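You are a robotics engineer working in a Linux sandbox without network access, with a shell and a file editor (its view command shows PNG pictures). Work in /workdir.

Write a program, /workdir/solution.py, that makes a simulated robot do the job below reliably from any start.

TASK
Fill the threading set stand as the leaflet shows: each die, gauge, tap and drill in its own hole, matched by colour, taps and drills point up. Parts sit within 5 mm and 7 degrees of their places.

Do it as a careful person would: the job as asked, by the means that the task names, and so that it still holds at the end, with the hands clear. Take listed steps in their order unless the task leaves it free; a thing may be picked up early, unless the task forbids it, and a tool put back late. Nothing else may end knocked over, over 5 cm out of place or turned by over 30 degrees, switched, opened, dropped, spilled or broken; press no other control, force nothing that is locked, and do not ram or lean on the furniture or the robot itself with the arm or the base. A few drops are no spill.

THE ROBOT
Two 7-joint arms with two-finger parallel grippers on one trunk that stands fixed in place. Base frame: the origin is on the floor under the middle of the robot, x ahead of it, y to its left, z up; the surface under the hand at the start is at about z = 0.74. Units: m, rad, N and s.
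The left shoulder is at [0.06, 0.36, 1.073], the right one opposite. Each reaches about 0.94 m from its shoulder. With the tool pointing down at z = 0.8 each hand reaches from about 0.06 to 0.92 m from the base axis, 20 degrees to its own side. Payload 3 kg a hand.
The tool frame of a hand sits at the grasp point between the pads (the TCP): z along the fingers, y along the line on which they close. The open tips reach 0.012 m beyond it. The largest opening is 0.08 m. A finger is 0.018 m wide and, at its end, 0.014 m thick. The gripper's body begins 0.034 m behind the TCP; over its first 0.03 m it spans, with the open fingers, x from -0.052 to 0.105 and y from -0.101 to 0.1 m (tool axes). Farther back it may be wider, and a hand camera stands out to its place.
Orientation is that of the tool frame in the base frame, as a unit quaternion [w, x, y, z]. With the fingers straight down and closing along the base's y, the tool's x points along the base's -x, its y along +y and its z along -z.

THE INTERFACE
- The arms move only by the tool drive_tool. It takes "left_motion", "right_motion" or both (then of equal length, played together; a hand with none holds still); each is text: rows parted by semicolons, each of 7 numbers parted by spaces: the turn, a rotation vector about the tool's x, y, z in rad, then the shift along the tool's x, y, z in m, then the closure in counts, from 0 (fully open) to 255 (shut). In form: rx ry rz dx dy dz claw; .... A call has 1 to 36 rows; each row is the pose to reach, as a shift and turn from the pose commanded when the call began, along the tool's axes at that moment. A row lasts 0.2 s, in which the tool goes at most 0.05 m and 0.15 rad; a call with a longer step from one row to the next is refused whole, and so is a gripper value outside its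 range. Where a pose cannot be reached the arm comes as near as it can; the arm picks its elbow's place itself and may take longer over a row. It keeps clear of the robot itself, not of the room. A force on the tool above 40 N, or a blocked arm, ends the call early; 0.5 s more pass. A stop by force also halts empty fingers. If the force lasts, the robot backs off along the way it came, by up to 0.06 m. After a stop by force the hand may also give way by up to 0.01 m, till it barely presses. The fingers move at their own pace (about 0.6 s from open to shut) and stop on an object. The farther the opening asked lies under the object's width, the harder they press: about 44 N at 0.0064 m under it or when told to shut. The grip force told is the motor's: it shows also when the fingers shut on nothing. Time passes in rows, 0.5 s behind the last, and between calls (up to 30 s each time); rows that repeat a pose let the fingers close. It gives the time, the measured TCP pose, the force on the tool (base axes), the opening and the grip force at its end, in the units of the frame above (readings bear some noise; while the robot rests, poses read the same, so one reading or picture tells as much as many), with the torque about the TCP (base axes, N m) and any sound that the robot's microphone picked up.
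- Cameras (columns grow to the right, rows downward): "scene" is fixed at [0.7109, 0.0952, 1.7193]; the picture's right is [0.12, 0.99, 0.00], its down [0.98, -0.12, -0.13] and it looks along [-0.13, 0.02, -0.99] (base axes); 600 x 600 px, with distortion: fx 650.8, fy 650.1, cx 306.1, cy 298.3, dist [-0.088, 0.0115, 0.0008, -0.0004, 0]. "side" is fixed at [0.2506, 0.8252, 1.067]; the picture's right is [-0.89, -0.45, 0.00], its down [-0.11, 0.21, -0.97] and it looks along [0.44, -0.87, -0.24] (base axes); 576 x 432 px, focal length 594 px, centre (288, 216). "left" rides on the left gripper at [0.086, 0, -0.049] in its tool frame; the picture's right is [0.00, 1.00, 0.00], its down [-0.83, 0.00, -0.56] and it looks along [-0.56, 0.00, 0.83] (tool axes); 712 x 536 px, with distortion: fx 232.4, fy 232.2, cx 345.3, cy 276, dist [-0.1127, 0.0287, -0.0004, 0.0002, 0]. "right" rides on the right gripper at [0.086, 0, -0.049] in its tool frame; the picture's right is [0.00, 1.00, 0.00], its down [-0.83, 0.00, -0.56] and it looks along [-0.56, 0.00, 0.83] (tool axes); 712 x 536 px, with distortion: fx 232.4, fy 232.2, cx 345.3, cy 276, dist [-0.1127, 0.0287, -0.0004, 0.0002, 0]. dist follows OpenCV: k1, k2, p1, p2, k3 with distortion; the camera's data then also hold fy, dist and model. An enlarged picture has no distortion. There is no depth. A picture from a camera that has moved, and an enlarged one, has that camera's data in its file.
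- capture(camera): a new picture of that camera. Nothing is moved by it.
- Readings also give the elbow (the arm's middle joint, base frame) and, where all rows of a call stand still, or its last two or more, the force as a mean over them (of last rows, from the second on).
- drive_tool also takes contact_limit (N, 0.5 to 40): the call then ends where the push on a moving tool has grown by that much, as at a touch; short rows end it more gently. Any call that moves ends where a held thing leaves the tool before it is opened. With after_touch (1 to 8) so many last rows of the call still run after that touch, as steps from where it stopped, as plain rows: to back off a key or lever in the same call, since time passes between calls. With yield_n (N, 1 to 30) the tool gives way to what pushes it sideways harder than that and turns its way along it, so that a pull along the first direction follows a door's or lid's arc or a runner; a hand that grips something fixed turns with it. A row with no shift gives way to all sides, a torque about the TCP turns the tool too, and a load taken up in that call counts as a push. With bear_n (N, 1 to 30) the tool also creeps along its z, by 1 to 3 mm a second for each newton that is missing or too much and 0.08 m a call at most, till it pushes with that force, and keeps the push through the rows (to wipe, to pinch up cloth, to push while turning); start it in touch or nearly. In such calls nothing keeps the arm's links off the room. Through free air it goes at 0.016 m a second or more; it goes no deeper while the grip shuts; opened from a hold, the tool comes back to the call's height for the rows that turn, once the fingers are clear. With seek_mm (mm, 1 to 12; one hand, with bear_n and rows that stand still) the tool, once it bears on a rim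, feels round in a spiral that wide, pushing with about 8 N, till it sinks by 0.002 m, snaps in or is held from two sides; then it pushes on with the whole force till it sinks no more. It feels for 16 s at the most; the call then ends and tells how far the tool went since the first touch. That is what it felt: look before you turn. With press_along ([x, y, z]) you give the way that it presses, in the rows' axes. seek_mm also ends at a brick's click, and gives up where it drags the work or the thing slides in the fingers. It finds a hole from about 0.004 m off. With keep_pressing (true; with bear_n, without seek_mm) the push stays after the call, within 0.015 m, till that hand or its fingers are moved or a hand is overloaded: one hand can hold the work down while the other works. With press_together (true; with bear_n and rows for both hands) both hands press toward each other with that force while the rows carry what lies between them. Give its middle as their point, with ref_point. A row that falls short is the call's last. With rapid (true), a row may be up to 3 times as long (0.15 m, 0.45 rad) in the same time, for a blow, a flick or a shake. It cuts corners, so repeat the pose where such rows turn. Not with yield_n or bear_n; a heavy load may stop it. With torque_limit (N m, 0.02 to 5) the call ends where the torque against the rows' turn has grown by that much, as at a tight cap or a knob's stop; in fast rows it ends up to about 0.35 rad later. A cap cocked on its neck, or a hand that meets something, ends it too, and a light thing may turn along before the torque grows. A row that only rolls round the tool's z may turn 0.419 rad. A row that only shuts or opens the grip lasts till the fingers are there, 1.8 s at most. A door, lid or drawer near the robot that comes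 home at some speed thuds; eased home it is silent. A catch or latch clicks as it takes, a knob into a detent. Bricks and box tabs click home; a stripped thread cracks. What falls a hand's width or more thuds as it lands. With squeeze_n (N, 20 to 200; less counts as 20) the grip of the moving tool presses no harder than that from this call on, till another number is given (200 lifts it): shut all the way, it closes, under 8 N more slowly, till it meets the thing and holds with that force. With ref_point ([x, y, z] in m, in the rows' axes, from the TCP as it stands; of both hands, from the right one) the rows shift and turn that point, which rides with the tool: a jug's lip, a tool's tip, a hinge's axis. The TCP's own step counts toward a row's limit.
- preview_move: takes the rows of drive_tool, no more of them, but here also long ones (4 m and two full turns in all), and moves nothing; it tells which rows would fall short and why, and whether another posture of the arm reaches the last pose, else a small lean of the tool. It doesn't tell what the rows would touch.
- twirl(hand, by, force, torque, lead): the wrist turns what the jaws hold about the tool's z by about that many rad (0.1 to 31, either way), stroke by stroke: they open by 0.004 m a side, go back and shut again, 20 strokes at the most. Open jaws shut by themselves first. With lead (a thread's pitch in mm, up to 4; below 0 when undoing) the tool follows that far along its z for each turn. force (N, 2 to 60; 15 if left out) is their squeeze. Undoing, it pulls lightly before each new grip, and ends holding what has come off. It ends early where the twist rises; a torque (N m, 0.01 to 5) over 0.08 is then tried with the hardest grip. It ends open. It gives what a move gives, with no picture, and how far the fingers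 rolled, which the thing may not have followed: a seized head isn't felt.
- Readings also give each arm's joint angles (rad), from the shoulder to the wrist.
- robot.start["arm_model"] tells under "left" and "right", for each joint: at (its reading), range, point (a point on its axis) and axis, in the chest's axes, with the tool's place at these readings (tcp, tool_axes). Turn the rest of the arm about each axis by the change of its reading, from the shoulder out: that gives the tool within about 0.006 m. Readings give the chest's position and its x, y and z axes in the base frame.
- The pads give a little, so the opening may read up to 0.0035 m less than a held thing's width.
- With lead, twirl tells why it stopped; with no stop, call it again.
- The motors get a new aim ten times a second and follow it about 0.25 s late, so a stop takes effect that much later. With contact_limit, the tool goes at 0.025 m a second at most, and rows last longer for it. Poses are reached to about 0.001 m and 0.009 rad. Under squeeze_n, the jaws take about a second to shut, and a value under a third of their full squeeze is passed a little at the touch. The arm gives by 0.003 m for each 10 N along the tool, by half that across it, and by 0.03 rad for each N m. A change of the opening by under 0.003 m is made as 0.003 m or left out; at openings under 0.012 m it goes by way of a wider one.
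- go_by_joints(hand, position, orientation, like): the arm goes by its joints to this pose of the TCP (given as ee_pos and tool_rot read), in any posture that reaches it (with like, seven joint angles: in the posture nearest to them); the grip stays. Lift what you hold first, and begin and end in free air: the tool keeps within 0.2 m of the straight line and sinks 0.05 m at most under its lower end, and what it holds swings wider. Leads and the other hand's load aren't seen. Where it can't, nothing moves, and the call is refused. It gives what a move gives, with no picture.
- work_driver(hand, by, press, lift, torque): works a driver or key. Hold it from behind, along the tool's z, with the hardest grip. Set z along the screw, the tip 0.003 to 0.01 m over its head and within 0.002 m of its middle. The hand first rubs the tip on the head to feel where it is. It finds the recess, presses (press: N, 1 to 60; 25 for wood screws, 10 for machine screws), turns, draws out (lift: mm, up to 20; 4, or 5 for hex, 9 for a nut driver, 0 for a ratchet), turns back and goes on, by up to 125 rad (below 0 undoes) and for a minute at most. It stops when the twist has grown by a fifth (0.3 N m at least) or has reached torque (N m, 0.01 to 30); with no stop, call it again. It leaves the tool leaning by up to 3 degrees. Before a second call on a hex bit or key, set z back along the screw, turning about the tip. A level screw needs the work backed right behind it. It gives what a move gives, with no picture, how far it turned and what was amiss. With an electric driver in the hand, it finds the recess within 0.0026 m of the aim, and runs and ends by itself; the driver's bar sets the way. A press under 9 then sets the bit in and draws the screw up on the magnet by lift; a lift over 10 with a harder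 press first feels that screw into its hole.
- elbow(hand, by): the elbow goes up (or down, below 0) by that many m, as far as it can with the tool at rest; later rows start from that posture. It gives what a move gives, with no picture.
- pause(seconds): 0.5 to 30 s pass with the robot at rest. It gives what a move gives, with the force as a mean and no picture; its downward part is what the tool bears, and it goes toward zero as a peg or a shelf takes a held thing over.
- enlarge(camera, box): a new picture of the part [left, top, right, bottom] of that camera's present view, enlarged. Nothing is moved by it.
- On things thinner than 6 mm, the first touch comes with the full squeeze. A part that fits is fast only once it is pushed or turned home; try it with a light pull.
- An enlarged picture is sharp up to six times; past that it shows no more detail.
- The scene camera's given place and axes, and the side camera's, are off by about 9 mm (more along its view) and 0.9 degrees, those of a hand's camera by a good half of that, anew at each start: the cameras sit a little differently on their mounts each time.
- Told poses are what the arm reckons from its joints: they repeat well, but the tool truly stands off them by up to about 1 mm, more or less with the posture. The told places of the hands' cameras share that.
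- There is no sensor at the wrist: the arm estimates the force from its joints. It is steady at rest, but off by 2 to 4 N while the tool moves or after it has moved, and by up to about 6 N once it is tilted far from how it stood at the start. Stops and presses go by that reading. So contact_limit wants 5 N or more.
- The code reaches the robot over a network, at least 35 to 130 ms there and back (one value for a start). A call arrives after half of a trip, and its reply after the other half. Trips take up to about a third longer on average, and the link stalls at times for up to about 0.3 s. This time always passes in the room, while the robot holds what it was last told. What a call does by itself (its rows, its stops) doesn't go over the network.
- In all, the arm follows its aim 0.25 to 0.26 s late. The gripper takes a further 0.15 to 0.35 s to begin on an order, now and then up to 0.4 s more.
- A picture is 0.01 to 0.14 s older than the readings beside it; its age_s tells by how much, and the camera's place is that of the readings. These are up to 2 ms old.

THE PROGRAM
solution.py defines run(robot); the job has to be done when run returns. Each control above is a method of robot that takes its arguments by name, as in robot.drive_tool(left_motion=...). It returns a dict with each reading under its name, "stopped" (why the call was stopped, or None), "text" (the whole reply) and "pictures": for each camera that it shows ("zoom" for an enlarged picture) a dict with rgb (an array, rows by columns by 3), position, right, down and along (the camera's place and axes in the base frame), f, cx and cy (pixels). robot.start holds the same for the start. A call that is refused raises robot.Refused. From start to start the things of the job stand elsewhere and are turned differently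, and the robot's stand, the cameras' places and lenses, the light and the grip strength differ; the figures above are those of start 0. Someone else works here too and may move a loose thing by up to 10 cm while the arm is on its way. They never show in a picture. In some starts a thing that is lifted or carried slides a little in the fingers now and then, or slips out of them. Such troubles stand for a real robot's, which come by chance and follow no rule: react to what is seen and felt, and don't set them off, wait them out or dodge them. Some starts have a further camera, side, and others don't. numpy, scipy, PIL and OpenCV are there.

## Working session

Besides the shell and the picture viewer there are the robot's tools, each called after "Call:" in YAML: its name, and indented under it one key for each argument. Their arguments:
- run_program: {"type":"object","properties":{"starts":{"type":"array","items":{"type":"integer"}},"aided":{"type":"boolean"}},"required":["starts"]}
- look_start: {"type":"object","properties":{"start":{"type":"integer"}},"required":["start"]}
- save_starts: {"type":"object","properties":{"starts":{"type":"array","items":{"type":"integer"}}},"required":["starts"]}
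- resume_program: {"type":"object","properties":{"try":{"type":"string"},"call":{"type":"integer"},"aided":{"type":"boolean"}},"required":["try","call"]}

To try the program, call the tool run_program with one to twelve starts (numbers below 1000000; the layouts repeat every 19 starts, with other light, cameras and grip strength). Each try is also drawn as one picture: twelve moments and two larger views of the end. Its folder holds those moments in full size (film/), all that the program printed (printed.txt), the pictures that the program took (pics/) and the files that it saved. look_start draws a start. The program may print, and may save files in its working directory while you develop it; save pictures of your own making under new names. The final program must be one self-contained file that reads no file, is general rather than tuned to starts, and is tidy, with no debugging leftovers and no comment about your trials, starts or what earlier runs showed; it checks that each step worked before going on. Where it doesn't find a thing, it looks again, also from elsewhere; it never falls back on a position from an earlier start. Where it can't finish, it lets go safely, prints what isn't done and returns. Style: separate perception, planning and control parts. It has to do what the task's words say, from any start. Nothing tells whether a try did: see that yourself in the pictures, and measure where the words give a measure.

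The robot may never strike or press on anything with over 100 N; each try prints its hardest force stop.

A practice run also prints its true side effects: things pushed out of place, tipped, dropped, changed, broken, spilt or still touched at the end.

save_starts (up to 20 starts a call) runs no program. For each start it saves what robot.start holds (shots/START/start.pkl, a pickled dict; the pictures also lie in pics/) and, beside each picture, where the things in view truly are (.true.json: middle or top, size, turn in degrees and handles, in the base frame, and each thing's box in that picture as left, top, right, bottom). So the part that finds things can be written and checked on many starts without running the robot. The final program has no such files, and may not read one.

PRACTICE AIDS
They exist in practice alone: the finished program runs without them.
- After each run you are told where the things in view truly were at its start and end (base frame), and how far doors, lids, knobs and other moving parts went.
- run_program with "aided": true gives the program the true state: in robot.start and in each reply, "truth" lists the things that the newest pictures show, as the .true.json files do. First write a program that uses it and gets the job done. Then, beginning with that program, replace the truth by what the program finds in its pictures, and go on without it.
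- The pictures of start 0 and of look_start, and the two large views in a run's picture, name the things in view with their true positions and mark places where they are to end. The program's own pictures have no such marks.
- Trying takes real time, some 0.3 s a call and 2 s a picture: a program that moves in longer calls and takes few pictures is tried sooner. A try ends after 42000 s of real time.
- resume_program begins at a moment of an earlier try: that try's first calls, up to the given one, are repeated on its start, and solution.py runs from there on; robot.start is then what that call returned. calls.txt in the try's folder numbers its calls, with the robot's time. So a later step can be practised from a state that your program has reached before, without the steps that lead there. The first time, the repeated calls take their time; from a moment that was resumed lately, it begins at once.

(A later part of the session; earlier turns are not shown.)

View /workdir/v/a.png

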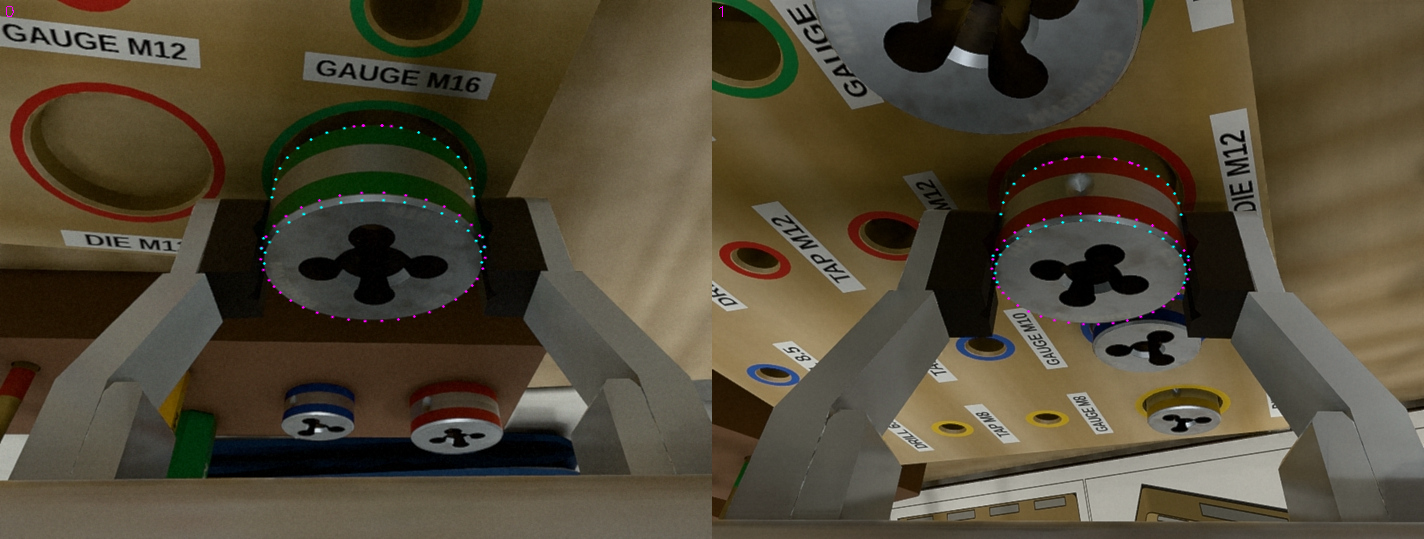

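```bash
cd /workdir && wc -l src/*.py && cat src/1_model.py
```

```text
  235 src/1_model.py
  301 src/2_views.py
  360 src/3_parts.py
  331 src/4_plan.py
  168 src/5_control.py
  486 src/6_task.py
 1881 total
"""Fill the threading set stand: dies, then gauges, taps and drills, each into the hole of its colour.

The file has five parts: what is known of the things (model), finding them in pictures (perception),
choosing grasps and ways (planning), moving the arms (control) and the job itself (task).
"""
import itertools

import cv2
import numpy as np
from scipy.spatial.transform import Rotation

# ======================================================================================================
# Model: poses, and the shapes of the stand and its parts
# ======================================================================================================

MM = 1e-3
UP = np.array([0.0, 0.0, 1.0])
HANDS = ("left", "right")
COLOURS = ("yellow", "blue", "red", "green")
KINDS = ("die", "gauge", "tap", "drill")  # in the leaflet's order
MARK, BODY, VAGUE = range(3)  # areas of a part's surface: the telling one, the less sure one, and the rest

TABLE_Z = 0.74
RACK_Z = TABLE_Z + 26 * MM
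STAND_Z = TABLE_Z + 36 * MM
RING_Z = STAND_Z + 0.6 * MM  # the printed rings, where the stand's frame has its origin
STAND_HALF = np.array([0.12, 0.09])
WOOD_TINT = np.array([0.125, 0.0, -0.29])  # logarithms of red, green and blue over green
LEAFLET_SLOPE = 2.0
LEAFLET_TOP = TABLE_Z + 0.28


def unit(v):
    return v / np.maximum(np.linalg.norm(v, axis=-1, keepdims=True), 1e-12)


def turn(vector):
    return Rotation.from_rotvec(vector).as_matrix()


def about_up(angle):
    return turn(UP * angle)


def wrap(angle, period=2 * np.pi):
    return (angle + period / 2) % period - period / 2


def grid(*axes):
    return np.stack(np.meshgrid(*axes, indexing="ij"), -1).reshape(-1, len(axes))


class Pose:
    """A rigid frame: rotation matrix R and origin p."""

    def __init__(self, R=None, p=(0, 0, 0)):
        self.R = np.eye(3) if R is None else np.array(R, float)
        self.p = np.array(p, float)

    def __call__(self, points):
        return np.asarray(points) @ self.R.T + self.p

    def __matmul__(self, other):
        return Pose(self.R @ other.R, self(other.p))

    def inverse(self):
        return Pose(self.R.T, -self.R.T @ self.p)

    def shifted(self, by):
        return Pose(self.R, self.p + by)

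    def nudged(self, step):
        """This frame shifted by step[:3] and turned about its origin by step[3:], in the outer axes."""
        return Pose(turn(step[3:]) @ self.R, self.p + step[:3])

    def swung(self, vector, centre):
        """This frame turned about a point."""
        return Pose(turn(vector), centre) @ self.shifted(-centre)

    def step_to(self, other):
        return np.r_[other.p - self.p, Rotation.from_matrix(other.R @ self.R.T).as_rotvec()]

    @property
    def axis(self):
        return self.R[:, 2]

    @property
    def lean(self):
        return np.arccos(np.clip(self.R[2, 2], -1, 1))

    @property
    def yaw(self):
        return np.arctan2(self.R[1, 0], self.R[0, 0])


def joint_twists(model, chest, angles):
    """For each joint of an arm: the shift and turn, at the base's origin, that one rad of it gives the hand."""
    frame, twists = chest, []
    for point, axis, at, angle in zip(model["point"], model["axis"], model["at"], angles):
        twists.append(np.r_[np.cross(frame(point), frame.R @ axis), frame.R @ axis])
        frame = frame @ Pose().swung(np.multiply(axis, angle - at), np.array(point))
    return np.array(twists)


class Calibration:
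    """How a camera truly sits: the shift and turn of its mount, and how far each joint is off its reading."""

    SPREAD = np.array([6 * MM] * 3 + [0.01] * 3 + [0.0035] * 7)

    def __init__(self, mount=(0,) * 6, joints=(0,) * 7):
        self.mount, self.joints = np.array(mount, float), np.array(joints, float)

    def plus(self, step):
        return Calibration(self.mount + step[:6], self.joints + step[6:])

    def arm_error(self, twists):
        """What takes a told pose of the hand to the true one."""
        return Pose().nudged(self.joints @ twists)

    def camera_pose(self, told, twists):
        return self.arm_error(twists) @ told @ Pose().nudged(self.mount)


class Part:
    """One part of the set. Its frame has the origin at its foot and z along its axis; a gauge's flats face +-y."""

    LENGTH = dict(die=(9, 11, 14, 18), gauge=(66, 70, 74, 78), tap=(72, 80, 89, 102), drill=(109, 117, 133, 160))
    FOOT = dict(die=(25, 30, 38, 45), gauge=(8, 10, 12, 16), tap=(8, 10, 9, 12.5), drill=(6.8, 8.5, 10.2, 14))
    HEAD = dict(die=(25, 30, 38, 45), gauge=(12, 14, 16, 20), tap=(8, 10, 12, 16), drill=(6.8, 8.5, 10.2, 14))
    ROW = dict(die=-52, gauge=-2, tap=36, drill=73)
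    RACK_DEPTH = dict(die=0, gauge=20, tap=22, drill=22)
    HOLE_DEPTH = dict(die=5, gauge=20, tap=22, drill=22)

    def __init__(self, kind, colour):
        size = COLOURS.index(colour)
        self.kind, self.colour, self.name = kind, colour, f"{colour} {kind}"
        self.length = self.LENGTH[kind][size] * MM
        self.foot_radius = self.FOOT[kind][size] * MM / 2
        self.head_radius = self.HEAD[kind][size] * MM / 2
        self.rack_depth = self.RACK_DEPTH[kind] * MM
        self.hole_depth = self.HOLE_DEPTH[kind] * MM
        self.hole = np.array([-87 + 58 * size, self.ROW[kind], 0]) * MM
        self.ring_radius = self.foot_radius + 3.7 * MM
        metal = "brass" if kind == "tap" else "steel"
        self.mark, self.body = (metal, colour) if kind == "die" else (colour, metal)
        self.mesh = Mesh(self.profile())
        marked = self.mesh.centres[self.mesh.area == MARK, 2]
        self.paint_height = (marked.min() + marked.max()) / 2

    def radius_at(self, height):
        """The outer radius, a gauge's corners included."""
        wide = self.head_radius * (1.155 if self.kind == "gauge" else 1)
        return np.where(height > (20 * MM if self.kind == "gauge" else 0.6 * self.length), wide, self.foot_radius)

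    def spine(self, pose):
        """Points along the axis and the radius at each."""
        heights = np.linspace(0, self.length, int(self.length / (3 * MM)) + 2)
        return pose(heights[:, None] * UP), self.radius_at(heights)

    def profile(self):
        """Rings from the foot up: height and radius in mm, the area from there on, and whether it is six-sided."""
        top, foot, head = self.length / MM, self.foot_radius / MM, self.head_radius / MM
        if self.kind == "die":
            bevel, band = 0.5 + 0.02 * top, 0.29 * top
            return [(0, 0, VAGUE), (0, 0.7 * foot, MARK), (0, 0.85 * foot, MARK), (0, foot - bevel, MARK),
                    (bevel, foot, BODY), (band, foot, VAGUE), (top - band, foot, BODY), (top - bevel, foot, MARK),
                    (top, foot - bevel, MARK), (top, 0.85 * foot, MARK), (top, 0.7 * foot, VAGUE), (top, 0, VAGUE)]
        if self.kind == "gauge":
            return [(0, 0, VAGUE), (0, foot - 3, VAGUE), (2.7, foot - 0.1, BODY), (16, foot - 0.1, VAGUE),
                    (16, 0.8 * foot, VAGUE), (21.3, 0.8 * foot, MARK), (21.3, head - 1, MARK, True),
                    (22.3, head, MARK, True), (top - 1, head, MARK, True), (top, head - 1, MARK, True), (top, 0, MARK)]
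        if self.kind == "tap":
            return [(0, 0, VAGUE), (0, foot, VAGUE), (13, foot, BODY), (24.4, foot, MARK), (33.4, foot, BODY),
                    (0.66 * top, foot, BODY), (0.68 * top, 0.93 * head, BODY), (top, 0.85 * head, BODY), (top, 0, BODY)]
        return [(0, 0, BODY), (0, foot, BODY), (24.4, foot, MARK), (33.4, foot, BODY),
                (top - 0.6 * foot, foot, BODY), (top, 0, BODY)]


class Mesh:
    """A turned shape as small faces, with the edges between them."""

    SIDES = 36

    def __init__(self, profile):
        angles = np.arange(self.SIDES) * 2 * np.pi / self.SIDES
        circle = np.c_[np.cos(angles), np.sin(angles), 0 * angles]
        hexagon = circle / np.cos(wrap(angles - np.pi / 6, np.pi / 3))[:, None]
        rings = [((hexagon if six else circle * 1.0025) * radius + UP * z) * MM for z, radius, _, *six in profile]
        corners, areas = [], []
        for low, high, (_, _, area, *_) in zip(rings, rings[1:], profile):
            pieces = int(np.ceil(max(high[0, 2] - low[0, 2], 1e-9) / ((1.5 if area == MARK else 4) * MM)))
            corners += [low + (high - low) * k / pieces for k in range(pieces)]
            areas += [area] * pieces
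        corners = np.array(corners + rings[-1:])
        beside = np.roll(corners, -1, 1)
        self.heights, self.radii = corners[:, 0, 2], np.linalg.norm(corners[..., :2], axis=2).min(1)
        self.corners = corners.reshape(-1, 3)
        self.centres = ((corners + beside)[:-1] + (corners + beside)[1:]).reshape(-1, 3) / 4
        self.normals = unit(np.cross(beside[1:] - corners[:-1], corners[1:] - beside[:-1])).reshape(-1, 3)
        self.area = np.repeat(areas, self.SIDES)
        face = np.arange(len(self.centres)).reshape(-1, self.SIDES)
        self.edge_faces = np.r_[np.c_[face[:-1].ravel(), face[1:].ravel()],
                                np.c_[np.roll(face, 1, 1).ravel(), face.ravel()]]
        starts = np.r_[corners[1:-1].reshape(-1, 3), corners[:-1].reshape(-1, 3)]
        ends = np.r_[beside[1:-1].reshape(-1, 3), corners[1:].reshape(-1, 3)]
        self.edge_points, self.edge_tangents = (starts + ends) / 2, unit(ends - starts)

    def hidden(self, points, eye):
        """Which points the shape itself hides from the eye."""
        along = points[:, None] + unit(eye - points)[:, None] * np.arange(2, 40, 2)[:, None] * MM
        radius = np.interp(along[..., 2], self.heights, self.radii, left=0, right=0)
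        return np.any(np.linalg.norm(along[..., :2], axis=2) < radius - 0.4 * MM, 1)

    def seen_from(self, eye):
        """Faces in sight (centres, areas), and the outline (points, tangents, way out, area within)."""
        facing = np.sum(self.normals * unit(eye - self.centres), 1)
        a, b = self.edge_faces.T
        first = np.where((facing[a] > 0) != (facing[b] > 0), facing[a] > 0, self.area[a] == MARK)
        inner, outer = np.where(first, a, b), np.where(first, b, a)
        rim = (facing[inner] > 0) & (facing[outer] <= 0) & (self.area[inner] != VAGUE)
        border = (np.minimum(facing[a], facing[b]) > 0) & (self.area[inner] == MARK) & (self.area[outer] == BODY)
        crease = ((np.minimum(facing[a], facing[b]) > 0.15) & (self.area[a] == MARK) & (self.area[b] == MARK)
                  & (np.sum(self.normals[a] * self.normals[b], 1) < 0.85))
        outward = np.where(rim[:, None], self.normals[a] + self.normals[b], self.edge_points - self.centres[inner])
        glancing = (np.abs(self.normals[inner, 2]) > 0.9) & (facing[inner] < 0.3)  # such a face looks grey
        within = np.where(crease | glancing, VAGUE, self.area[inner])
        edges = np.flatnonzero(rim | border | crease)
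        edges = edges[~self.hidden(self.edge_points[edges], eye)]
        faces = np.flatnonzero((facing > 0.25) & (self.area != VAGUE))[::5]
        faces = faces[~self.hidden(self.centres[faces], eye)]
        return ((self.centres[faces], self.area[faces]),
                (self.edge_points[edges], self.edge_tangents[edges], unit(outward[edges]), within[edges]))


PARTS = [Part(kind, colour) for kind in KINDS for colour in COLOURS]
```

```bash
cd /workdir && cat src/2_views.py
```

```text
# ======================================================================================================
# Perception: pictures
# ======================================================================================================

class View:
    """One picture with its camera's geometry and its colour maps."""

    def __init__(self, picture, twists, calibration, cast):
        self.picture, self.rgb, self.twists, self.cast = picture, picture["rgb"], twists, np.array(cast, np.float32)
        self.size = np.array(self.rgb.shape[1::-1])
        self.focal = np.array([picture["f"], picture.get("fy", picture["f"])], float)
        self.centre = np.array([picture["cx"], picture["cy"]]) - 0.5
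        self.dist = np.array(picture.get("dist", np.zeros(5)), float)
        axes = np.column_stack([picture["right"], picture["down"], picture["along"]])
        self.told = Pose(Rotation.from_matrix(axes).as_matrix(), picture["position"])
        self.pose = calibration.camera_pose(self.told, twists)
        self._maps = {}

    def project(self, points, pose=None):
        """Pixels of points; those behind the camera or far outside its view land off the picture."""
        pose = pose or self.pose
        local = (np.asarray(points) - pose.p) @ pose.R
        depth = np.maximum(local[..., 2], 1e-4)
        x, y = local[..., 0] / depth, local[..., 1] / depth
        if self.dist.any():
            k1, k2, p1, p2, _ = self.dist
            r2 = np.minimum(x * x + y * y, 6.0)
            gain = 1 + r2 * (k1 + k2 * r2)
            x, y = (x * gain + 2 * p1 * x * y + p2 * (r2 + 2 * x * x),
                    y * gain + 2 * p2 * x * y + p1 * (r2 + 2 * y * y))
        return np.stack([x, y], -1) * self.focal + self.centre

    def rays(self, pixels):
        matrix = np.array([[self.focal[0], 0, self.centre[0]], [0, self.focal[1], self.centre[1]], [0, 0, 1]])
        flat = cv2.undistortPoints(np.array(pixels, float).reshape(-1, 1, 2), matrix, self.dist)[:, 0]
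        return unit(np.c_[flat, np.ones(len(flat))]) @ self.pose.R.T

    def on_level(self, pixels, z):
        rays = self.rays(pixels)
        return self.pose.p + rays * (z - self.pose.p[2]) / rays[:, 2:]

    def inside(self, pixels, border=2):
        return np.all((pixels >= border) & (pixels <= self.size - 1 - border), -1)

    def pixels_per_metre(self, point):
        return self.focal[0] / max((point - self.pose.p) @ self.pose.axis, 0.01)

    def map(self, name):
        """In thousandths: 'log' is the picture's logarithm; a colour's name gives how strongly each pixel has it."""
        if name not in self._maps:
            if name == "log":
                result = np.log(cv2.GaussianBlur(self.rgb.astype(np.float32), (0, 0), 0.7) + 14) - self.cast
            else:
                result = colour_strength(self.map("log") * np.float32(1e-3), name)
            self._maps[name] = np.int16(result * 1000)
        return self._maps[name]

    def sample(self, name, pixels):
        """A map's values at any array of pixels; zero off the picture."""
        flat = np.clip(pixels, -9, 9999).reshape(-1, 2)
        count, width = len(flat), 1024
        padded = np.zeros(((count // width + 1) * width, 2), np.float32)
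        padded[:count] = flat
        image = self.map(name)
        values = cv2.remap(image, padded.reshape(-1, width, 2), None, cv2.INTER_LINEAR) * np.float32(1e-3)
        return values.reshape((-1,) + image.shape[2:])[:count].reshape(pixels.shape[:-1] + image.shape[2:])


def ramp(value, zero, one):
    return np.clip((value - zero) / (one - zero), 0, 1)


def colour_strength(log, colour):
    """Zero on wood. For the four colours near one on the stand's printed rings and more on the parts."""
    r, g, b = log[..., 0], log[..., 1], log[..., 2]
    if colour == "steel":
        return 1.25 * ramp(g - b, 0.29, 0.19) * ramp(g - b, -0.3, -0.2) * ramp(np.abs(r - g - 0.05), 0.2, 0.13)
    if colour == "brass":
        return 1.25 * ramp(g - b, 0.32, 0.44) * ramp(g - b, 1.3, 1.0) * ramp(np.abs(r - g - 0.16), 0.22, 0.14)
    if colour == "red":
        strength = (r - np.maximum(g, b) - 0.3) / 0.45
    elif colour == "green":
        strength = (g - np.maximum(r, b) + 0.05) / 0.45
    elif colour == "blue":
        strength = (b - np.maximum(r, g) + 0.03) / 0.45
    else:
        strength = (g - b - 0.38 - 3 * np.maximum(np.abs(r - g - 0.2) - 0.25, 0)) / 0.5
    return np.maximum(strength, 0)


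def colour_cast(view, stand):
    """The camera's colour cast, from how the stand's bare wood looks in one of its views."""
    pixels = view.project(stand(grid(np.arange(-0.1, 0.1, 0.004), np.arange(-0.08, 0.08, 0.004), [0])))
    log = view.sample("log", pixels[view.inside(pixels)]) + view.cast
    return np.median(log - log[:, 1:2], 0) - WOOD_TINT


def peak(profiles, offsets):
    """Place (between the samples) and height of each row's highest point."""
    rows = np.arange(len(profiles))
    best = np.clip(profiles.argmax(1), 1, profiles.shape[1] - 2)
    before, top, after = profiles[rows, best - 1], profiles[rows, best], profiles[rows, best + 1]
    fraction = np.clip(0.5 * (before - after) / np.minimum(before - 2 * top + after, -1e-9), -1, 1)
    interior = top >= np.maximum(before, after)
    return offsets[best] + fraction * (offsets[1] - offsets[0]), top * interior


def across(view, pose, outline):
    """Pixels of an outline's points, its outward normals in the picture, and how many pixels a mm outward makes."""
    points, tangents, outward = outline[:3]
    pixels = view.project(pose(points))
    normals = unit(view.project(pose(points + tangents * 1e-5)) - pixels)[:, ::-1] * [-1, 1]
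    per_mm = np.sum((view.project(pose(points + outward * 0.1 * MM)) - pixels) * normals, 1) * 10
    return pixels, normals * np.where(per_mm < 0, -1, 1)[:, None], np.abs(per_mm)


def contrast_across(view, colour, pixels, side):
    """How much of a colour ends at these pixels going outward or, with no colour, how much anything changes."""
    inner, outer = (view.sample(colour or "log", pixels + sign * side) for sign in (-1, 1))
    if colour:
        return np.minimum(inner, 2.5) - np.minimum(outer, 2.5)
    change = inner - outer
    brightness = change.mean(-1)
    return np.hypot(brightness, 2 * np.linalg.norm(change - brightness[..., None], axis=-1))


class Edges:
    """The edges in one view that lie nearest, within reach, to an outline at a given pose."""

    def __init__(self, view, pose, outline, colour, reach, contrast):
        pixels, normals, per_mm = across(view, pose, outline)
        offsets = np.linspace(-1, 1, 25)
        span = np.maximum(per_mm * reach / MM, 2.5)
        line = pixels[:, None] + (span[:, None] * offsets)[..., None] * normals[:, None]
        side = normals[:, None] * np.maximum(np.clip(0.5 * per_mm, 0.8, 1.5), span / 16)[:, None, None]
        offset, height = peak(contrast_across(view, colour, line, side) * (1 - 0.4 * offsets ** 2), offsets)
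        good = (height > contrast) & (per_mm > 0.7) & view.inside(line[:, [0, -1]]).all(1)
        self.view, self.points, self.normals = view, outline[0][good], normals[good]
        self.pixels = (pixels + (offset * span)[:, None] * normals)[good]

    def residuals(self, pose):
        """Distances in pixels from the found edges to the outline."""
        return np.sum((self.view.project(pose(self.points)) - self.pixels) * self.normals, 1)


def robust_solve(residuals, start, sigma, rounds=4):
    """Gauss-Newton with outliers weighed down and a prior of zero +- sigma; gives the solution and its covariance."""
    x, sigma = np.array(start, float), np.asarray(sigma, float)
    for _ in range(rounds):
        r = residuals(x)
        slopes = np.column_stack([(residuals(x + step) - r) / 1e-6 for step in np.eye(len(x)) * 1e-6])
        weighted = slopes.T / (1 + (r / 2) ** 2)
        information = weighted @ slopes + np.diag(sigma ** -2)
        x = x - np.linalg.solve(information, weighted @ r + x / sigma ** 2)
    return x, np.linalg.inv(information)


# ======================================================================================================
# Perception: the stand
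# ======================================================================================================

def search_stand(view, centre, half, yaws, cell=1.5 * MM):
    """Rough pose of the stand's top, by matching its sixteen rings against the view laid flat, and a 0..1 score."""
    margin = 0.14
    xs, ys = (np.arange(c - h - margin, c + h + margin, cell) for c, h in zip(centre, half))
    pixels = view.project(grid(xs, ys, [RING_Z])).reshape(len(xs), len(ys), 2)
    painted = {colour: np.minimum(view.sample(colour, pixels), 0.6) / 0.6 for colour in COLOURS}
    distance = np.hypot(*np.mgrid[-24:25, -24:25]) * cell
    responses = []
    for part in PARTS:
        ring = np.abs(distance - part.ring_radius + 1.3 * MM) < 1.1 * MM
        around = np.abs(distance - part.ring_radius - 3 * MM) < 1.1 * MM
        kernel = (ring / ring.sum() - around / around.sum()).astype(np.float32)
        response = cv2.filter2D(painted[part.colour], -1, kernel)
        responses.append(cv2.GaussianBlur(cv2.dilate(np.maximum(response, 0), np.ones((3, 3))), (0, 0), 1))
    edge = int(margin / cell)
    rows, columns = len(xs) - 2 * edge, len(ys) - 2 * edge
    best = (-1.0, None)
    for yaw in yaws:
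        total = np.zeros((rows, columns), np.float32)
        for part, response in zip(PARTS, responses):
            i, j = np.round((about_up(yaw) @ part.hole)[:2] / cell).astype(int) + edge
            total += response[i:i + rows, j:j + columns]
        i, j = np.unravel_index(total.argmax(), total.shape)
        if total[i, j] / len(PARTS) > best[0]:
            best = (total[i, j] / len(PARTS), Pose(about_up(yaw), [xs[i + edge], ys[j + edge], RING_Z]))
    return best[1], best[0]


def ring_edges(view, stand, reach):
    """The outer edges of the sixteen rings, one Edges each."""
    found = []
    for part in PARTS:
        angles = np.linspace(0, 2 * np.pi, 48 if part.kind == "die" else 24, endpoint=False)
        outward = np.c_[np.cos(angles), np.sin(angles), 0 * angles]
        outline = (part.hole + part.ring_radius * outward, np.cross(UP, outward), outward)
        found.append(Edges(view, stand, outline, part.colour, reach, contrast=0.2))
    return found


def fit_stand(views, guess, shift=5 * MM, lean=0.02):
    """The stand's pose as views from one place show it, and how many rings agree with it."""
    sigma = [10 * MM, 10 * MM, shift, lean, lean, 0.05]
    step, rings = np.zeros(6), []
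    for reach, noise in ((3 * MM, 3.0), (2 * MM, 1.5), (1.2 * MM, 0.7), (0.8 * MM, 0.4)):
        rings = [ring for view in views for ring in ring_edges(view, guess.nudged(step), reach)]
        step, _ = robust_solve(
            lambda x: np.concatenate([ring.residuals(guess.nudged(x)) for ring in rings]) / noise, step, sigma)
    stand = guess.nudged(step)
    matched = np.array([np.sum(np.abs(ring.residuals(stand)) < 1) >= 9 for ring in rings])
    return stand, int(matched.reshape(len(views), -1).any(0).sum())


def calibrate(sightings, calibrations, guess):
    """Better calibrations of both hands' cameras, the stand's pose, and the worst miss that remains.
    Each hand has a list of sightings: a view, and the stand's pose in that view's camera frame."""
    def unpack(x):
        return (guess.nudged(np.r_[x[:2], 0, 0, 0, x[2]]),
                {hand: calibrations[hand].plus(step) for hand, step in zip(HANDS, x[3:].reshape(2, -1))})

    def misses(x):
        stand, tried = unpack(x)
        return np.array([stand.step_to(tried[hand].camera_pose(view.told, view.twists) @ seen)
                         for hand in HANDS for view, seen in sightings[hand]])

    sigma, noise = np.r_[0.05, 0.05, 0.1, np.tile(Calibration.SPREAD, 2)], [0.25 * MM] * 3 + [0.001] * 3
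    x, _ = robust_solve(lambda x: (misses(x) / noise).ravel(), np.zeros(len(sigma)), sigma, rounds=25)
    return *unpack(x), np.abs(misses(x)[:, :3]).max()


def level(stand):
    """A pose of the stand with its tilt and height put right."""
    return Pose(about_up(stand.yaw), [stand.p[0], stand.p[1], RING_Z])


# ======================================================================================================
# Perception: the surroundings
# ======================================================================================================

CELL = 2 * MM
MAP_X, MAP_Y = np.arange(0.1, 1.2, CELL), np.arange(-0.8, 0.8, CELL)
MAP_POINTS = grid(MAP_X, MAP_Y, [TABLE_Z]).reshape(len(MAP_X), len(MAP_Y), 3)


def cell_of(points):
    i = np.clip(np.rint((points[..., 0] - MAP_X[0]) / CELL).astype(int), 0, len(MAP_X) - 1)
    j = np.clip(np.rint((points[..., 1] - MAP_Y[0]) / CELL).astype(int), 0, len(MAP_Y) - 1)
    return i, j


def disc(radius):
    size = 2 * int(round(radius / CELL)) + 1
    return cv2.getStructuringElement(cv2.MORPH_ELLIPSE, (size, size))


def find_leaflet(view, stand):
    """Frame on the line behind the stand where the white leaflet meets the table; its x points away."""
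    ahead, skew = grid(np.arange(0.08, 0.5, CELL), np.radians(np.arange(-15, 16))).T[:, :, None]
    along = np.linspace(-0.15, 0.15, 40)

    def whiteness(offset):
        x = stand.p[0] + ahead + offset - np.tan(skew) * along
        points = np.stack(np.broadcast_arrays(x, stand.p[1] + along, TABLE_Z), -1)
        return view.sample("log", view.project(points))[..., 2]

    score = np.clip(whiteness(3 * MM) - np.maximum(whiteness(-3 * MM), whiteness(-12 * MM)), -0.3, 0.3).mean(1)
    nearest = ahead[score >= 0.75 * score.max(), 0].min()
    best = np.argmax(score * (ahead[:, 0] < nearest + 15 * MM))
    return Pose(about_up(skew[best, 0]), [stand.p[0] + ahead[best, 0], stand.p[1], TABLE_Z])


def map_clutter(view, stand):
    """Where the view shows something other than bare table or the stand; things as small as the parts are left out."""
    log = view.sample("log", view.project(MAP_POINTS))
    tint = log - log[..., 1:2] - WOOD_TINT
    wood = (np.abs(tint[..., 0]) < 0.06) & (np.abs(tint[..., 2] + 0.02) < 0.15) & (log[..., 1] > 0)
    other = cv2.medianBlur((~wood & ~covered_by_stand(stand, 20 * MM)).astype(np.uint8), 9)
    return cv2.morphologyEx(other, cv2.MORPH_OPEN, disc(24 * MM)) > 0


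def map_racks(slots):
    """Where the racks are, from the places of the parts that stand in them."""
    mask = np.zeros(MAP_POINTS.shape[:2], np.uint8)
    if not len(slots):
        return mask > 0
    cells = np.column_stack(cell_of(np.array(slots))[::-1])
    for cell in cells:
        cv2.circle(mask, (int(cell[0]), int(cell[1])), int(45 * MM / CELL), 1, -1)
    count, labels = cv2.connectedComponents(mask)
    mask[:] = 0
    for label in range(1, count):
        middle, size, angle = cv2.minAreaRect(cells[labels[cells[:, 1], cells[:, 0]] == label].astype(np.float32))
        size = np.array(size) + np.where(np.array(size) * CELL > 0.1, 68, 54) * MM / CELL
        cv2.fillConvexPoly(mask, np.int32(np.rint(cv2.boxPoints((middle, tuple(size), angle)))), 1)
    return mask > 0


def covered_by_stand(stand, margin=0.0):
    return (np.abs(stand.inverse()(MAP_POINTS)[..., :2]) < STAND_HALF + margin).all(-1)
```

```bash
cd /workdir && cat src/3_parts.py
```

```text
# ======================================================================================================
# Perception: the parts
# ======================================================================================================

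SURE, ENOUGH = 0.62, 0.45  # scores of sightings


def in_sight(view, part, pose, floor):
    """The part's faces and outline as the view's camera sees them, without what lies under the floor."""
    faces, outline = part.mesh.seen_from(pose.inverse()(view.pose.p))
    return [tuple(column[pose(group[0])[:, 2] > floor] for column in group) for group in (faces, outline)]


def likeness(view, part, pose, floor, shifts, slack=0.7 * MM):
    """How well (0..1) the view agrees with the part at this pose under each shift; NaN where it does not show."""
    (centres, area), outline = in_sight(view, part, pose, floor)
    middle = pose([0, 0, part.paint_height])
    scale = view.pixels_per_metre(middle)
    if scale < 0.8 / MM or not len(centres):
        return np.full(len(shifts), np.nan)
    moved = (view.project(middle + shifts) - view.project(middle))[:, None]
    spots = view.project(pose(centres)) + moved
    pixels, normals, _ = across(view, pose, outline)
    pixels, side = pixels + moved, normals * max(slack * scale, 1.3)

    def share(where, value):
        inside = view.inside(where)
        return (np.clip(value, 0, 1) * inside).sum(1), inside.sum(1)

    def filled(which, colour, full):
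        return share(spots[:, area == which], view.sample(colour, spots[:, area == which]) / full)

    def bounded(which, colour, full):
        along = outline[3] == which
        return share(pixels[:, along], contrast_across(view, colour, pixels[:, along], side[along]) / full)

    edge = bounded(MARK, None, 0.45) if part.kind == "die" else bounded(MARK, part.mark, 0.9)
    fill, rim = (total / (count + 1) for total, count in (filled(MARK, part.mark, 1.2), edge))
    mark = np.sqrt(fill * rim)
    shine, flank = ((total + 4 * mark) / (count + 4)
                    for total, count in (filled(BODY, part.body, 1.0), bounded(BODY, None, 0.35)))
    shaded = part.kind == "die" and floor == STAND_Z  # in its hole a die's band is too dark to tell
    weight = 0.15 if part.kind == "gauge" or shaded else 0.5
    shows = view.inside(view.project(middle + shifts), border=5)
    return np.where(shows, mark ** (1 - weight) * (0.75 * shine + 0.25 * flank) ** weight, np.nan)


def best_shift(views, part, pose, floor, shifts, slack=0.7 * MM):
    """The shifted pose that the views agree with best, and how well. Half of the views may be blocked."""
    scores = -np.sort(-np.array([likeness(view, part, pose, floor, shifts, slack) for view in views]), 0)
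    count = np.maximum(np.ceil(np.sum(~np.isnan(scores), 0) / 2), min(len(views), 2))
    mean = np.sum(np.nan_to_num(scores) * (np.arange(len(views))[:, None] < count), 0) / count
    return pose.shifted(shifts[mean.argmax()]), mean.max()


def part_edges(view, part, pose, floor, reach):
    """Edges of the part's mark, and the less sure ones of the rest."""
    outline = in_sight(view, part, pose, floor)[1]
    marked = outline[3] == MARK
    colour, contrast = (None, 0.15) if part.kind == "die" else (part.colour, 0.3)
    return (Edges(view, pose, [column[marked] for column in outline], colour, reach, contrast),
            Edges(view, pose, [column[~marked] for column in outline], None, reach, 0.08))


def fit_part(views, part, prior, sigma, floor=0.0, pivot=0.0, start=None, reaches=(2, 1.2, 0.7, 0.4), blur=0.0):
    """The pose that fits the edges. sigma is the prior's spread along and about the part's own axes at the pivot."""
    frame = prior @ Pose(p=UP * pivot)

    def pose_at(x):
        return frame @ Pose().nudged(x) @ Pose(p=-UP * pivot)

    step = np.zeros(6) if start is None else Pose().step_to(frame.inverse() @ start @ Pose(p=UP * pivot))
    for reach in reaches:
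        groups = []
        for view in views:
            noise = np.hypot(0.6, np.hypot(reach * MM / 4, blur) * view.pixels_per_metre(prior.p))
            mark, rest = part_edges(view, part, pose_at(step), floor, reach * MM)
            groups += [(mark, noise), (rest, 3 * noise)]
        step, _ = robust_solve(
            lambda x: np.concatenate([edges.residuals(pose_at(x)) / noise for edges, noise in groups]), step, sigma, 3)
    return pose_at(step)


class Sighting:
    """Where a part is: its pose, the level under which it is hidden in a hole, how well the pictures agree,
    and the part whose hole in the stand it sits in, if any."""

    def __init__(self, pose, floor, score=1.0, hole_of=None):
        self.pose, self.floor, self.score, self.hole_of = pose, floor, score, hole_of

    @property
    def upright(self):
        return self.pose.axis[2] > 0.9

    @property
    def sure(self):
        return self.score >= (SURE if self.upright else 0.75)

    @property
    def depth(self):
        return max(self.floor - self.pose.p[2], 0)


def seat_in(stand, owner):
    """Where a part is that sits in the owner's hole."""
    return Sighting(Pose(p=stand(owner.hole) + UP * (STAND_Z - RING_Z - owner.hole_depth)), STAND_Z, hole_of=owner)


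def square(half, step):
    steps = np.arange(-half, half + step / 2, step)
    return grid(steps, steps, [0])


def refine(views, part, guess, sigma, half=2 * MM, blur=0.0):
    """A sighting near a guessed one: the best shift (and a gauge's best spin), then the fit to the edges."""
    spins = np.radians([0, 15, 30, -15] if part.kind == "gauge" else [0])
    pose = guess.pose
    if half > 3 * MM:
        pose, _ = best_shift(views, part, pose, guess.floor, square(half, 1.5 * MM), 1.5 * MM)
    pose, _ = max((best_shift(views, part, pose @ Pose(about_up(spin)), guess.floor, square(1.5 * MM, 0.5 * MM))
                   for spin in spins), key=lambda found: found[1])
    sigma = list(sigma) + [0.3 if part.kind == "gauge" else 1e-4]
    pose = fit_part(views, part, pose, sigma, guess.floor, part.paint_height, reaches=(1.5, 1, 0.6, 0.4), blur=blur)
    return Sighting(pose, guess.floor, best_shift(views, part, pose, guess.floor, np.zeros((1, 3)))[1])


def fit_in_hole(views, part, seat):
    """A sighting at a hole of the stand, where a slender part may lean and a die may be caught on the rim."""
    middle = seat.pose.p + UP * seat.depth / 2
    slack = seat.hole_of.foot_radius - part.foot_radius + 0.5 * MM
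    axes = [about_up(angle)[:, 0] for angle in np.radians(np.arange(0, 360, 45))]
    if part.kind == "die":
        guesses = [Pose(turn(axis * seat.depth / 2 / part.foot_radius), middle + np.cross(UP, axis) * 1.5 * MM)
                   for axis in axes]
    else:
        guesses = [seat.pose.swung(axis * 1.6 * slack / seat.depth, middle) for axis in axes]
    pose, score = max((best_shift(views, part, guess, seat.floor, square(1 * MM, 1 * MM), 1 * MM)
                       for guess in [seat.pose] + guesses), key=lambda found: found[1])
    if score < 0.3:
        return Sighting(pose, seat.floor, score)
    seen = refine(views, part, Sighting(pose, seat.floor), [0.5 * MM, 0.5 * MM, 0.1 * MM, 0.02, 0.02], blur=0.3 * MM)
    return judged(part, seen, seat)


def judged(part, seen, seat):
    """The sighting, marked as one in that hole if it is."""
    slack = seat.hole_of.foot_radius - part.foot_radius + 0.5 * MM
    may_lean = np.radians(3.5) + (0 if part.kind == "die" else 2 * slack / seat.depth)
    off = seen.pose(UP * seat.depth / 2) - seat.pose(UP * seat.depth / 2)
    if seen.score >= ENOUGH and np.linalg.norm(off) < 3 * MM + slack and seen.pose.lean < may_lean:
        return Sighting(seen.pose, seat.floor, seen.score, seat.hole_of)
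    return seen


class Search:
    """Looks for parts in a set of views, within a rectangle of the table."""

    STEP = 1.5 * MM

    def __init__(self, views, low, high, stand, leaflet, found=(), refuted=()):
        self.views, self.stand, self.leaflet, self.found, self.refuted = views, stand, leaflet, dict(found), refuted
        self.xs, self.ys = (np.arange(a, b, self.STEP) for a, b in zip(low, high))
        self._flat = {}

    def flat(self, name, z):
        """The mean of a colour map over the views, laid flat at height z."""
        z = round(z / (2 * MM)) * 2 * MM
        if (name, z) not in self._flat:
            size = (len(self.ys), len(self.xs))
            total, count = np.zeros(size[::-1], np.float32), np.zeros(size[::-1], np.float32)
            for view in self.views:
                if view.dist.any():
                    continue
                origin = np.array([self.xs[0], self.ys[0], z]) - view.pose.p
                lens = np.array([[view.focal[0], 0, view.centre[0]], [0, view.focal[1], view.centre[1]], [0, 0, 1]])
                matrix = lens @ view.pose.R.T @ np.column_stack([[0, self.STEP, 0], [self.STEP, 0, 0], origin])
                laid = cv2.warpPerspective(view.map(name), matrix, size, flags=cv2.INTER_LINEAR | cv2.WARP_INVERSE_MAP,
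                                           borderValue=-3e4) * np.float32(1e-3)
                depth = (matrix[2, 0] * np.arange(size[0]) + matrix[2, 2])[None] + matrix[2, 1] * np.arange(size[1])[:, None]
                shows = (laid >= 0) & (depth > 0) & (depth < view.focal[0] * MM)
                total += np.minimum(laid, 2) * shows
                count += shows
            self._flat[name, z] = total / np.maximum(count, 2)
        return self._flat[name, z]

    def spots(self, response, least, count):
        """Places (x, y) of a response's highest peaks."""
        response = cv2.GaussianBlur(response, (0, 0), 1)
        i, j = np.nonzero((response >= cv2.dilate(response, np.ones((15, 15)))) & (response > least))
        order = np.argsort(-response[i, j])[:count]
        return np.c_[self.xs[i[order]], self.ys[j[order]]]

    def paint_spots(self, colour, heights, count):
        paint = np.min([self.flat(colour, z) for z in heights], 0)
        return self.spots(cv2.morphologyEx(paint, cv2.MORPH_TOPHAT, np.ones((21, 21))), 0.35, count)

    def upright_guesses(self, part, floor, sunk):
        foot = floor - sunk
        if part.kind == "die":
            distance = np.hypot(*np.mgrid[-24:25, -24:25]) * self.STEP / part.foot_radius
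            face, around = np.abs(distance - 0.82) < 0.13, np.abs(distance - 1.25) < 0.17
            kernel = (face / face.sum() - around / around.sum()).astype(np.float32)
            spots = self.spots(cv2.filter2D(self.flat("steel", foot + part.length), -1, kernel), 0.25, 5)
        else:
            offsets = (-16 * MM, 0, 16 * MM) if part.kind == "gauge" else (0,)
            spots = self.paint_spots(part.colour, [foot + part.paint_height + offset for offset in offsets], 8)
        return [Sighting(Pose(p=[x, y, foot]), floor) for x, y in spots]

    def showing(self, point):
        """The few views that show a point most sharply."""
        views = [view for view in self.views if view.inside(view.project(point), border=8)]
        return sorted(views, key=lambda view: -view.pixels_per_metre(point))[:7]

    def best_of(self, part, guesses, sigma):
        rough = []
        for guess in guesses:
            views = self.showing(guess.pose([0, 0, part.paint_height]))
            if len(views) >= 2 and self.free(part, guess):
                shifts = square(3 * MM, 1.5 * MM) if guess.floor else grid(*[np.arange(-4, 4.1, 2) * MM] * 3)
                pose, score = best_shift(views, part, guess.pose, guess.floor, shifts, 1.2 * MM)
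                rough.append((score, views, Sighting(pose, guess.floor)))
        rough.sort(key=lambda found: -found[0])
        found = [refine(views, part, guess, sigma, blur=0.3 * MM) for score, views, guess in rough[:3] if score > 0.3]
        found = [seen for seen in found if seen.score >= 0.7 or not self.refuted_at(part, seen)]
        return max(found, key=lambda sighting: sighting.score, default=Sighting(None, None, 0.0))

    def standing(self, part):
        supports = [(RACK_Z, part.rack_depth)] + [(TABLE_Z, 0)] * (part.kind in ("die", "gauge"))
        return [guess for floor, sunk in supports for guess in self.upright_guesses(part, floor, sunk)]

    def fallen(self, part):
        """Guesses for a part that lies or leans anywhere."""
        levels = TABLE_Z + np.arange(4, 64, 4) * MM
        paint = np.array([cv2.GaussianBlur(self.flat(part.colour, z), (0, 0), 1.5) for z in levels])
        seeds = []
        for x, y in self.spots(cv2.morphologyEx(paint.max(0), cv2.MORPH_TOPHAT, np.ones((21, 21))), 0.35, 40):
            column = paint[:, np.abs(self.xs - x).argmin(), np.abs(self.ys - y).argmin()]
            high = column > 0.95 * column.max()
            seeds.append(np.array([x, y, levels[high].mean()]))
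        seeds = [seed for seed in seeds if self.unexplained(seed)][:8]
        if part.kind != "die":
            return [guess for seed in seeds for guess in self.directions(part, seed)]
        flat = [guess for floor in (TABLE_Z, TABLE_Z + 14 * MM, RACK_Z, STAND_Z, STAND_Z + 6 * MM)
                for guess in self.upright_guesses(part, floor, 0)]
        on_edge = [lying_pose(np.array([np.cos(a), np.sin(a), 0]), seed, part.paint_height)
                   for seed in seeds[:3] for a in np.radians(np.arange(0, 180, 15))]
        return [Sighting(pose, 0.0) for pose in [guess.pose for guess in flat] + on_edge]

    def directions(self, part, seed):
        """The best ways that a slender part can run through a spot of its paint."""
        yaw, pitch = grid(np.radians(np.arange(0, 360, 3)), np.radians(np.arange(-45, 80, 5))).T
        axes = np.c_[np.cos(yaw) * np.cos(pitch), np.sin(yaw) * np.cos(pitch), np.sin(pitch)]
        views = self.showing(seed)[:5]
        heights = np.linspace(2 * MM, part.length - 2 * MM, 16)
        painted = heights > 21 * MM if part.kind == "gauge" else np.abs(heights - part.paint_height) < 5 * MM
        found = []
        for at in part.paint_height + np.arange(-20, 21, 5) * MM if part.kind == "gauge" else [part.paint_height]:
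            points = seed + axes[:, None] * (heights - at)[:, None]
            points = points[possible := points[..., 2].min(1) > TABLE_Z - 2 * MM]
            score = np.zeros(len(points))
            for view in views:
                side = unit(np.cross(axes[possible][:, None], points - view.pose.p)) * (part.head_radius + 3 * MM)
                for name, which in ((part.mark, painted), (part.body, ~painted)):
                    on, left, right = (np.minimum(view.sample(name, view.project((points + k * side)[:, which])), 1)
                                       for k in (0, -1, 1))
                    score += (on - 0.35 * (left + right)).sum(1)
            for _ in range(2 * bool(len(points))):
                axis = axes[possible][score.argmax()]
                found.append((score.max(), axis, at))
                score[axes[possible] @ axis > 0.9] = -np.inf
        found.sort(key=lambda entry: -entry[0])
        return [Sighting(lying_pose(axis, seed, at), 0.0) for _, axis, at in found[:3]]

    def unexplained(self, point):
        """Is this neither on a part already found, nor on a ring of the stand, nor on the leaflet?"""
        local = self.stand.inverse()(point)
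        on_ring = any(abs(np.linalg.norm((local - part.hole)[:2]) - part.ring_radius + MM) < 3 * MM
                      for part in PARTS) and abs(local[2]) < 2.5 * MM
        on_part = any(np.min(np.linalg.norm(points - point, axis=1) - radii) < 2 * MM
                      for points, radii in (part.spine(seen.pose) for part, seen in self.found.items()))
        return not on_ring and not on_part and self.leaflet.inverse()(point)[0] < 5 * MM

    def at_its_hole(self, part):
        seat = seat_in(self.stand, part)
        views = self.showing(seat.pose(UP * part.paint_height))
        return fit_in_hole(views, part, seat) if len(views) >= 2 else Sighting(None, None, 0.0)

    def find(self, expected):
        """Sightings of all parts that can be found; expected maps each part to a list of places to try first."""
        firm, loose = [2 * MM, 2 * MM, 0.2 * MM, 0.002, 0.002], [4 * MM] * 3 + [0.15, 0.15]

        def as_expected(part):
            hole = seat_in(self.stand, part).pose.p
            if any(np.linalg.norm(guess.pose.p - hole) < 12 * MM for guess in expected[part]):
                return self.at_its_hole(part)
            return self.best_of(part, expected[part], firm)

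        def anywhere(part):
            guesses = expected[part] + self.standing(part) + self.fallen(part)
            return max(self.best_of(part, guesses, loose), self.at_its_hole(part), key=lambda seen: seen.score)

        for look, least in ((as_expected, SURE), (lambda part: self.best_of(part, self.standing(part), firm), SURE),
                            (anywhere, ENOUGH)):
            sightings = {part: look(part) for part in PARTS if part not in self.found}
            for part, seen in sorted(sightings.items(), key=lambda entry: -entry[1].score):
                if seen.score >= least and self.free(part, seen):
                    self.found[part] = judged(part, seen, seat_in(self.stand, part))
        return self.found

    def refuted_at(self, part, sighting):
        """Has a close look shown that the part is not at this place?"""
        middle = sighting.pose(UP * part.paint_height)
        return any(other is part and np.linalg.norm(point - middle) < 12 * MM for other, point in self.refuted)

    def free(self, part, sighting):
        """Is this place not taken by another part?"""
        middle = sighting.pose(UP * part.paint_height)
        return all(np.min(np.linalg.norm(other.spine(seen.pose)[0] - middle, axis=1)) > 6 * MM
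                   and (other.colour != part.colour
                        or np.linalg.norm(seen.pose(UP * other.paint_height) - middle) > 12 * MM)
                   for other, seen in self.found.items())


def lying_pose(axis, point, height):
    """The frame of a part with this axis and a level y, whose point at that height over its foot is given."""
    y = unit(np.cross(UP, axis))
    return Pose(np.column_stack([np.cross(y, axis), y, axis]), point - axis * height)


def between_pads(pose, tool):
    """A part's pose once the pads have drawn it into their middle plane; its y is then the tool's."""
    y = tool.R[:, 1]
    axis = unit(pose.axis - y * (pose.axis @ y))
    height = pose.inverse()(tool.p)[2]
    grip = pose(UP * height)
    return Pose(np.column_stack([np.cross(y, axis), y, axis]), grip - y * ((grip - tool.p) @ y) - axis * height)


def fit_held(views, part, prior, tool, floor=0.0, slide=3 * MM):
    """A held part's pose and score. Within the pads' middle plane it may have slid by about so much, and swung."""
    grip = prior.inverse()(tool.p)[2]
    shifts = grid(np.arange(-1, 1.1, 1) * MM, [0], np.arange(-5, 2.1, 0.33) * slide) @ prior.R.T
    start, _ = best_shift(views[:1], part, prior, floor, shifts, 1.0 * MM)
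    sigma = [0.7 * MM, 0.7 * MM, slide, 0.01, 0.005 + 5 * slide, 0.05 if part.kind == "gauge" else 1e-4]
    pose = fit_part(views, part, prior, sigma, floor, grip, start, blur=0.05 * MM)
    return pose, best_shift(views[:1], part, pose, floor, np.zeros((1, 3)))[1]


def search_held(views, part, prior, tool, floor=0.0):
    """The same for a part that may sit quite differently between the pads."""
    grip = prior(UP * prior.inverse()(tool.p)[2])
    shifts = grid(np.arange(-6, 6.1, 1.5) * MM, [0], np.arange(-12, 12.1, 1.5) * MM) @ tool.R.T
    spins = np.radians([0, 15, 30, -15] if part.kind == "gauge" else [0])
    swings = [0, 0.04, -0.04, 0.09, -0.09, 0.15, -0.15, 0.23, -0.23, 0.33, -0.33]
    rough = [best_shift(views[:1], part, prior.swung(tool.R[:, 1] * swing, grip) @ Pose(about_up(spin)), floor, shifts,
                        1.2 * MM) for swing in swings for spin in spins]
    rough.sort(key=lambda found: -found[1])
    return max((fit_held(views, part, pose, tool, floor, 2 * MM) for pose, _ in rough[:4]), key=lambda found: found[1])
```

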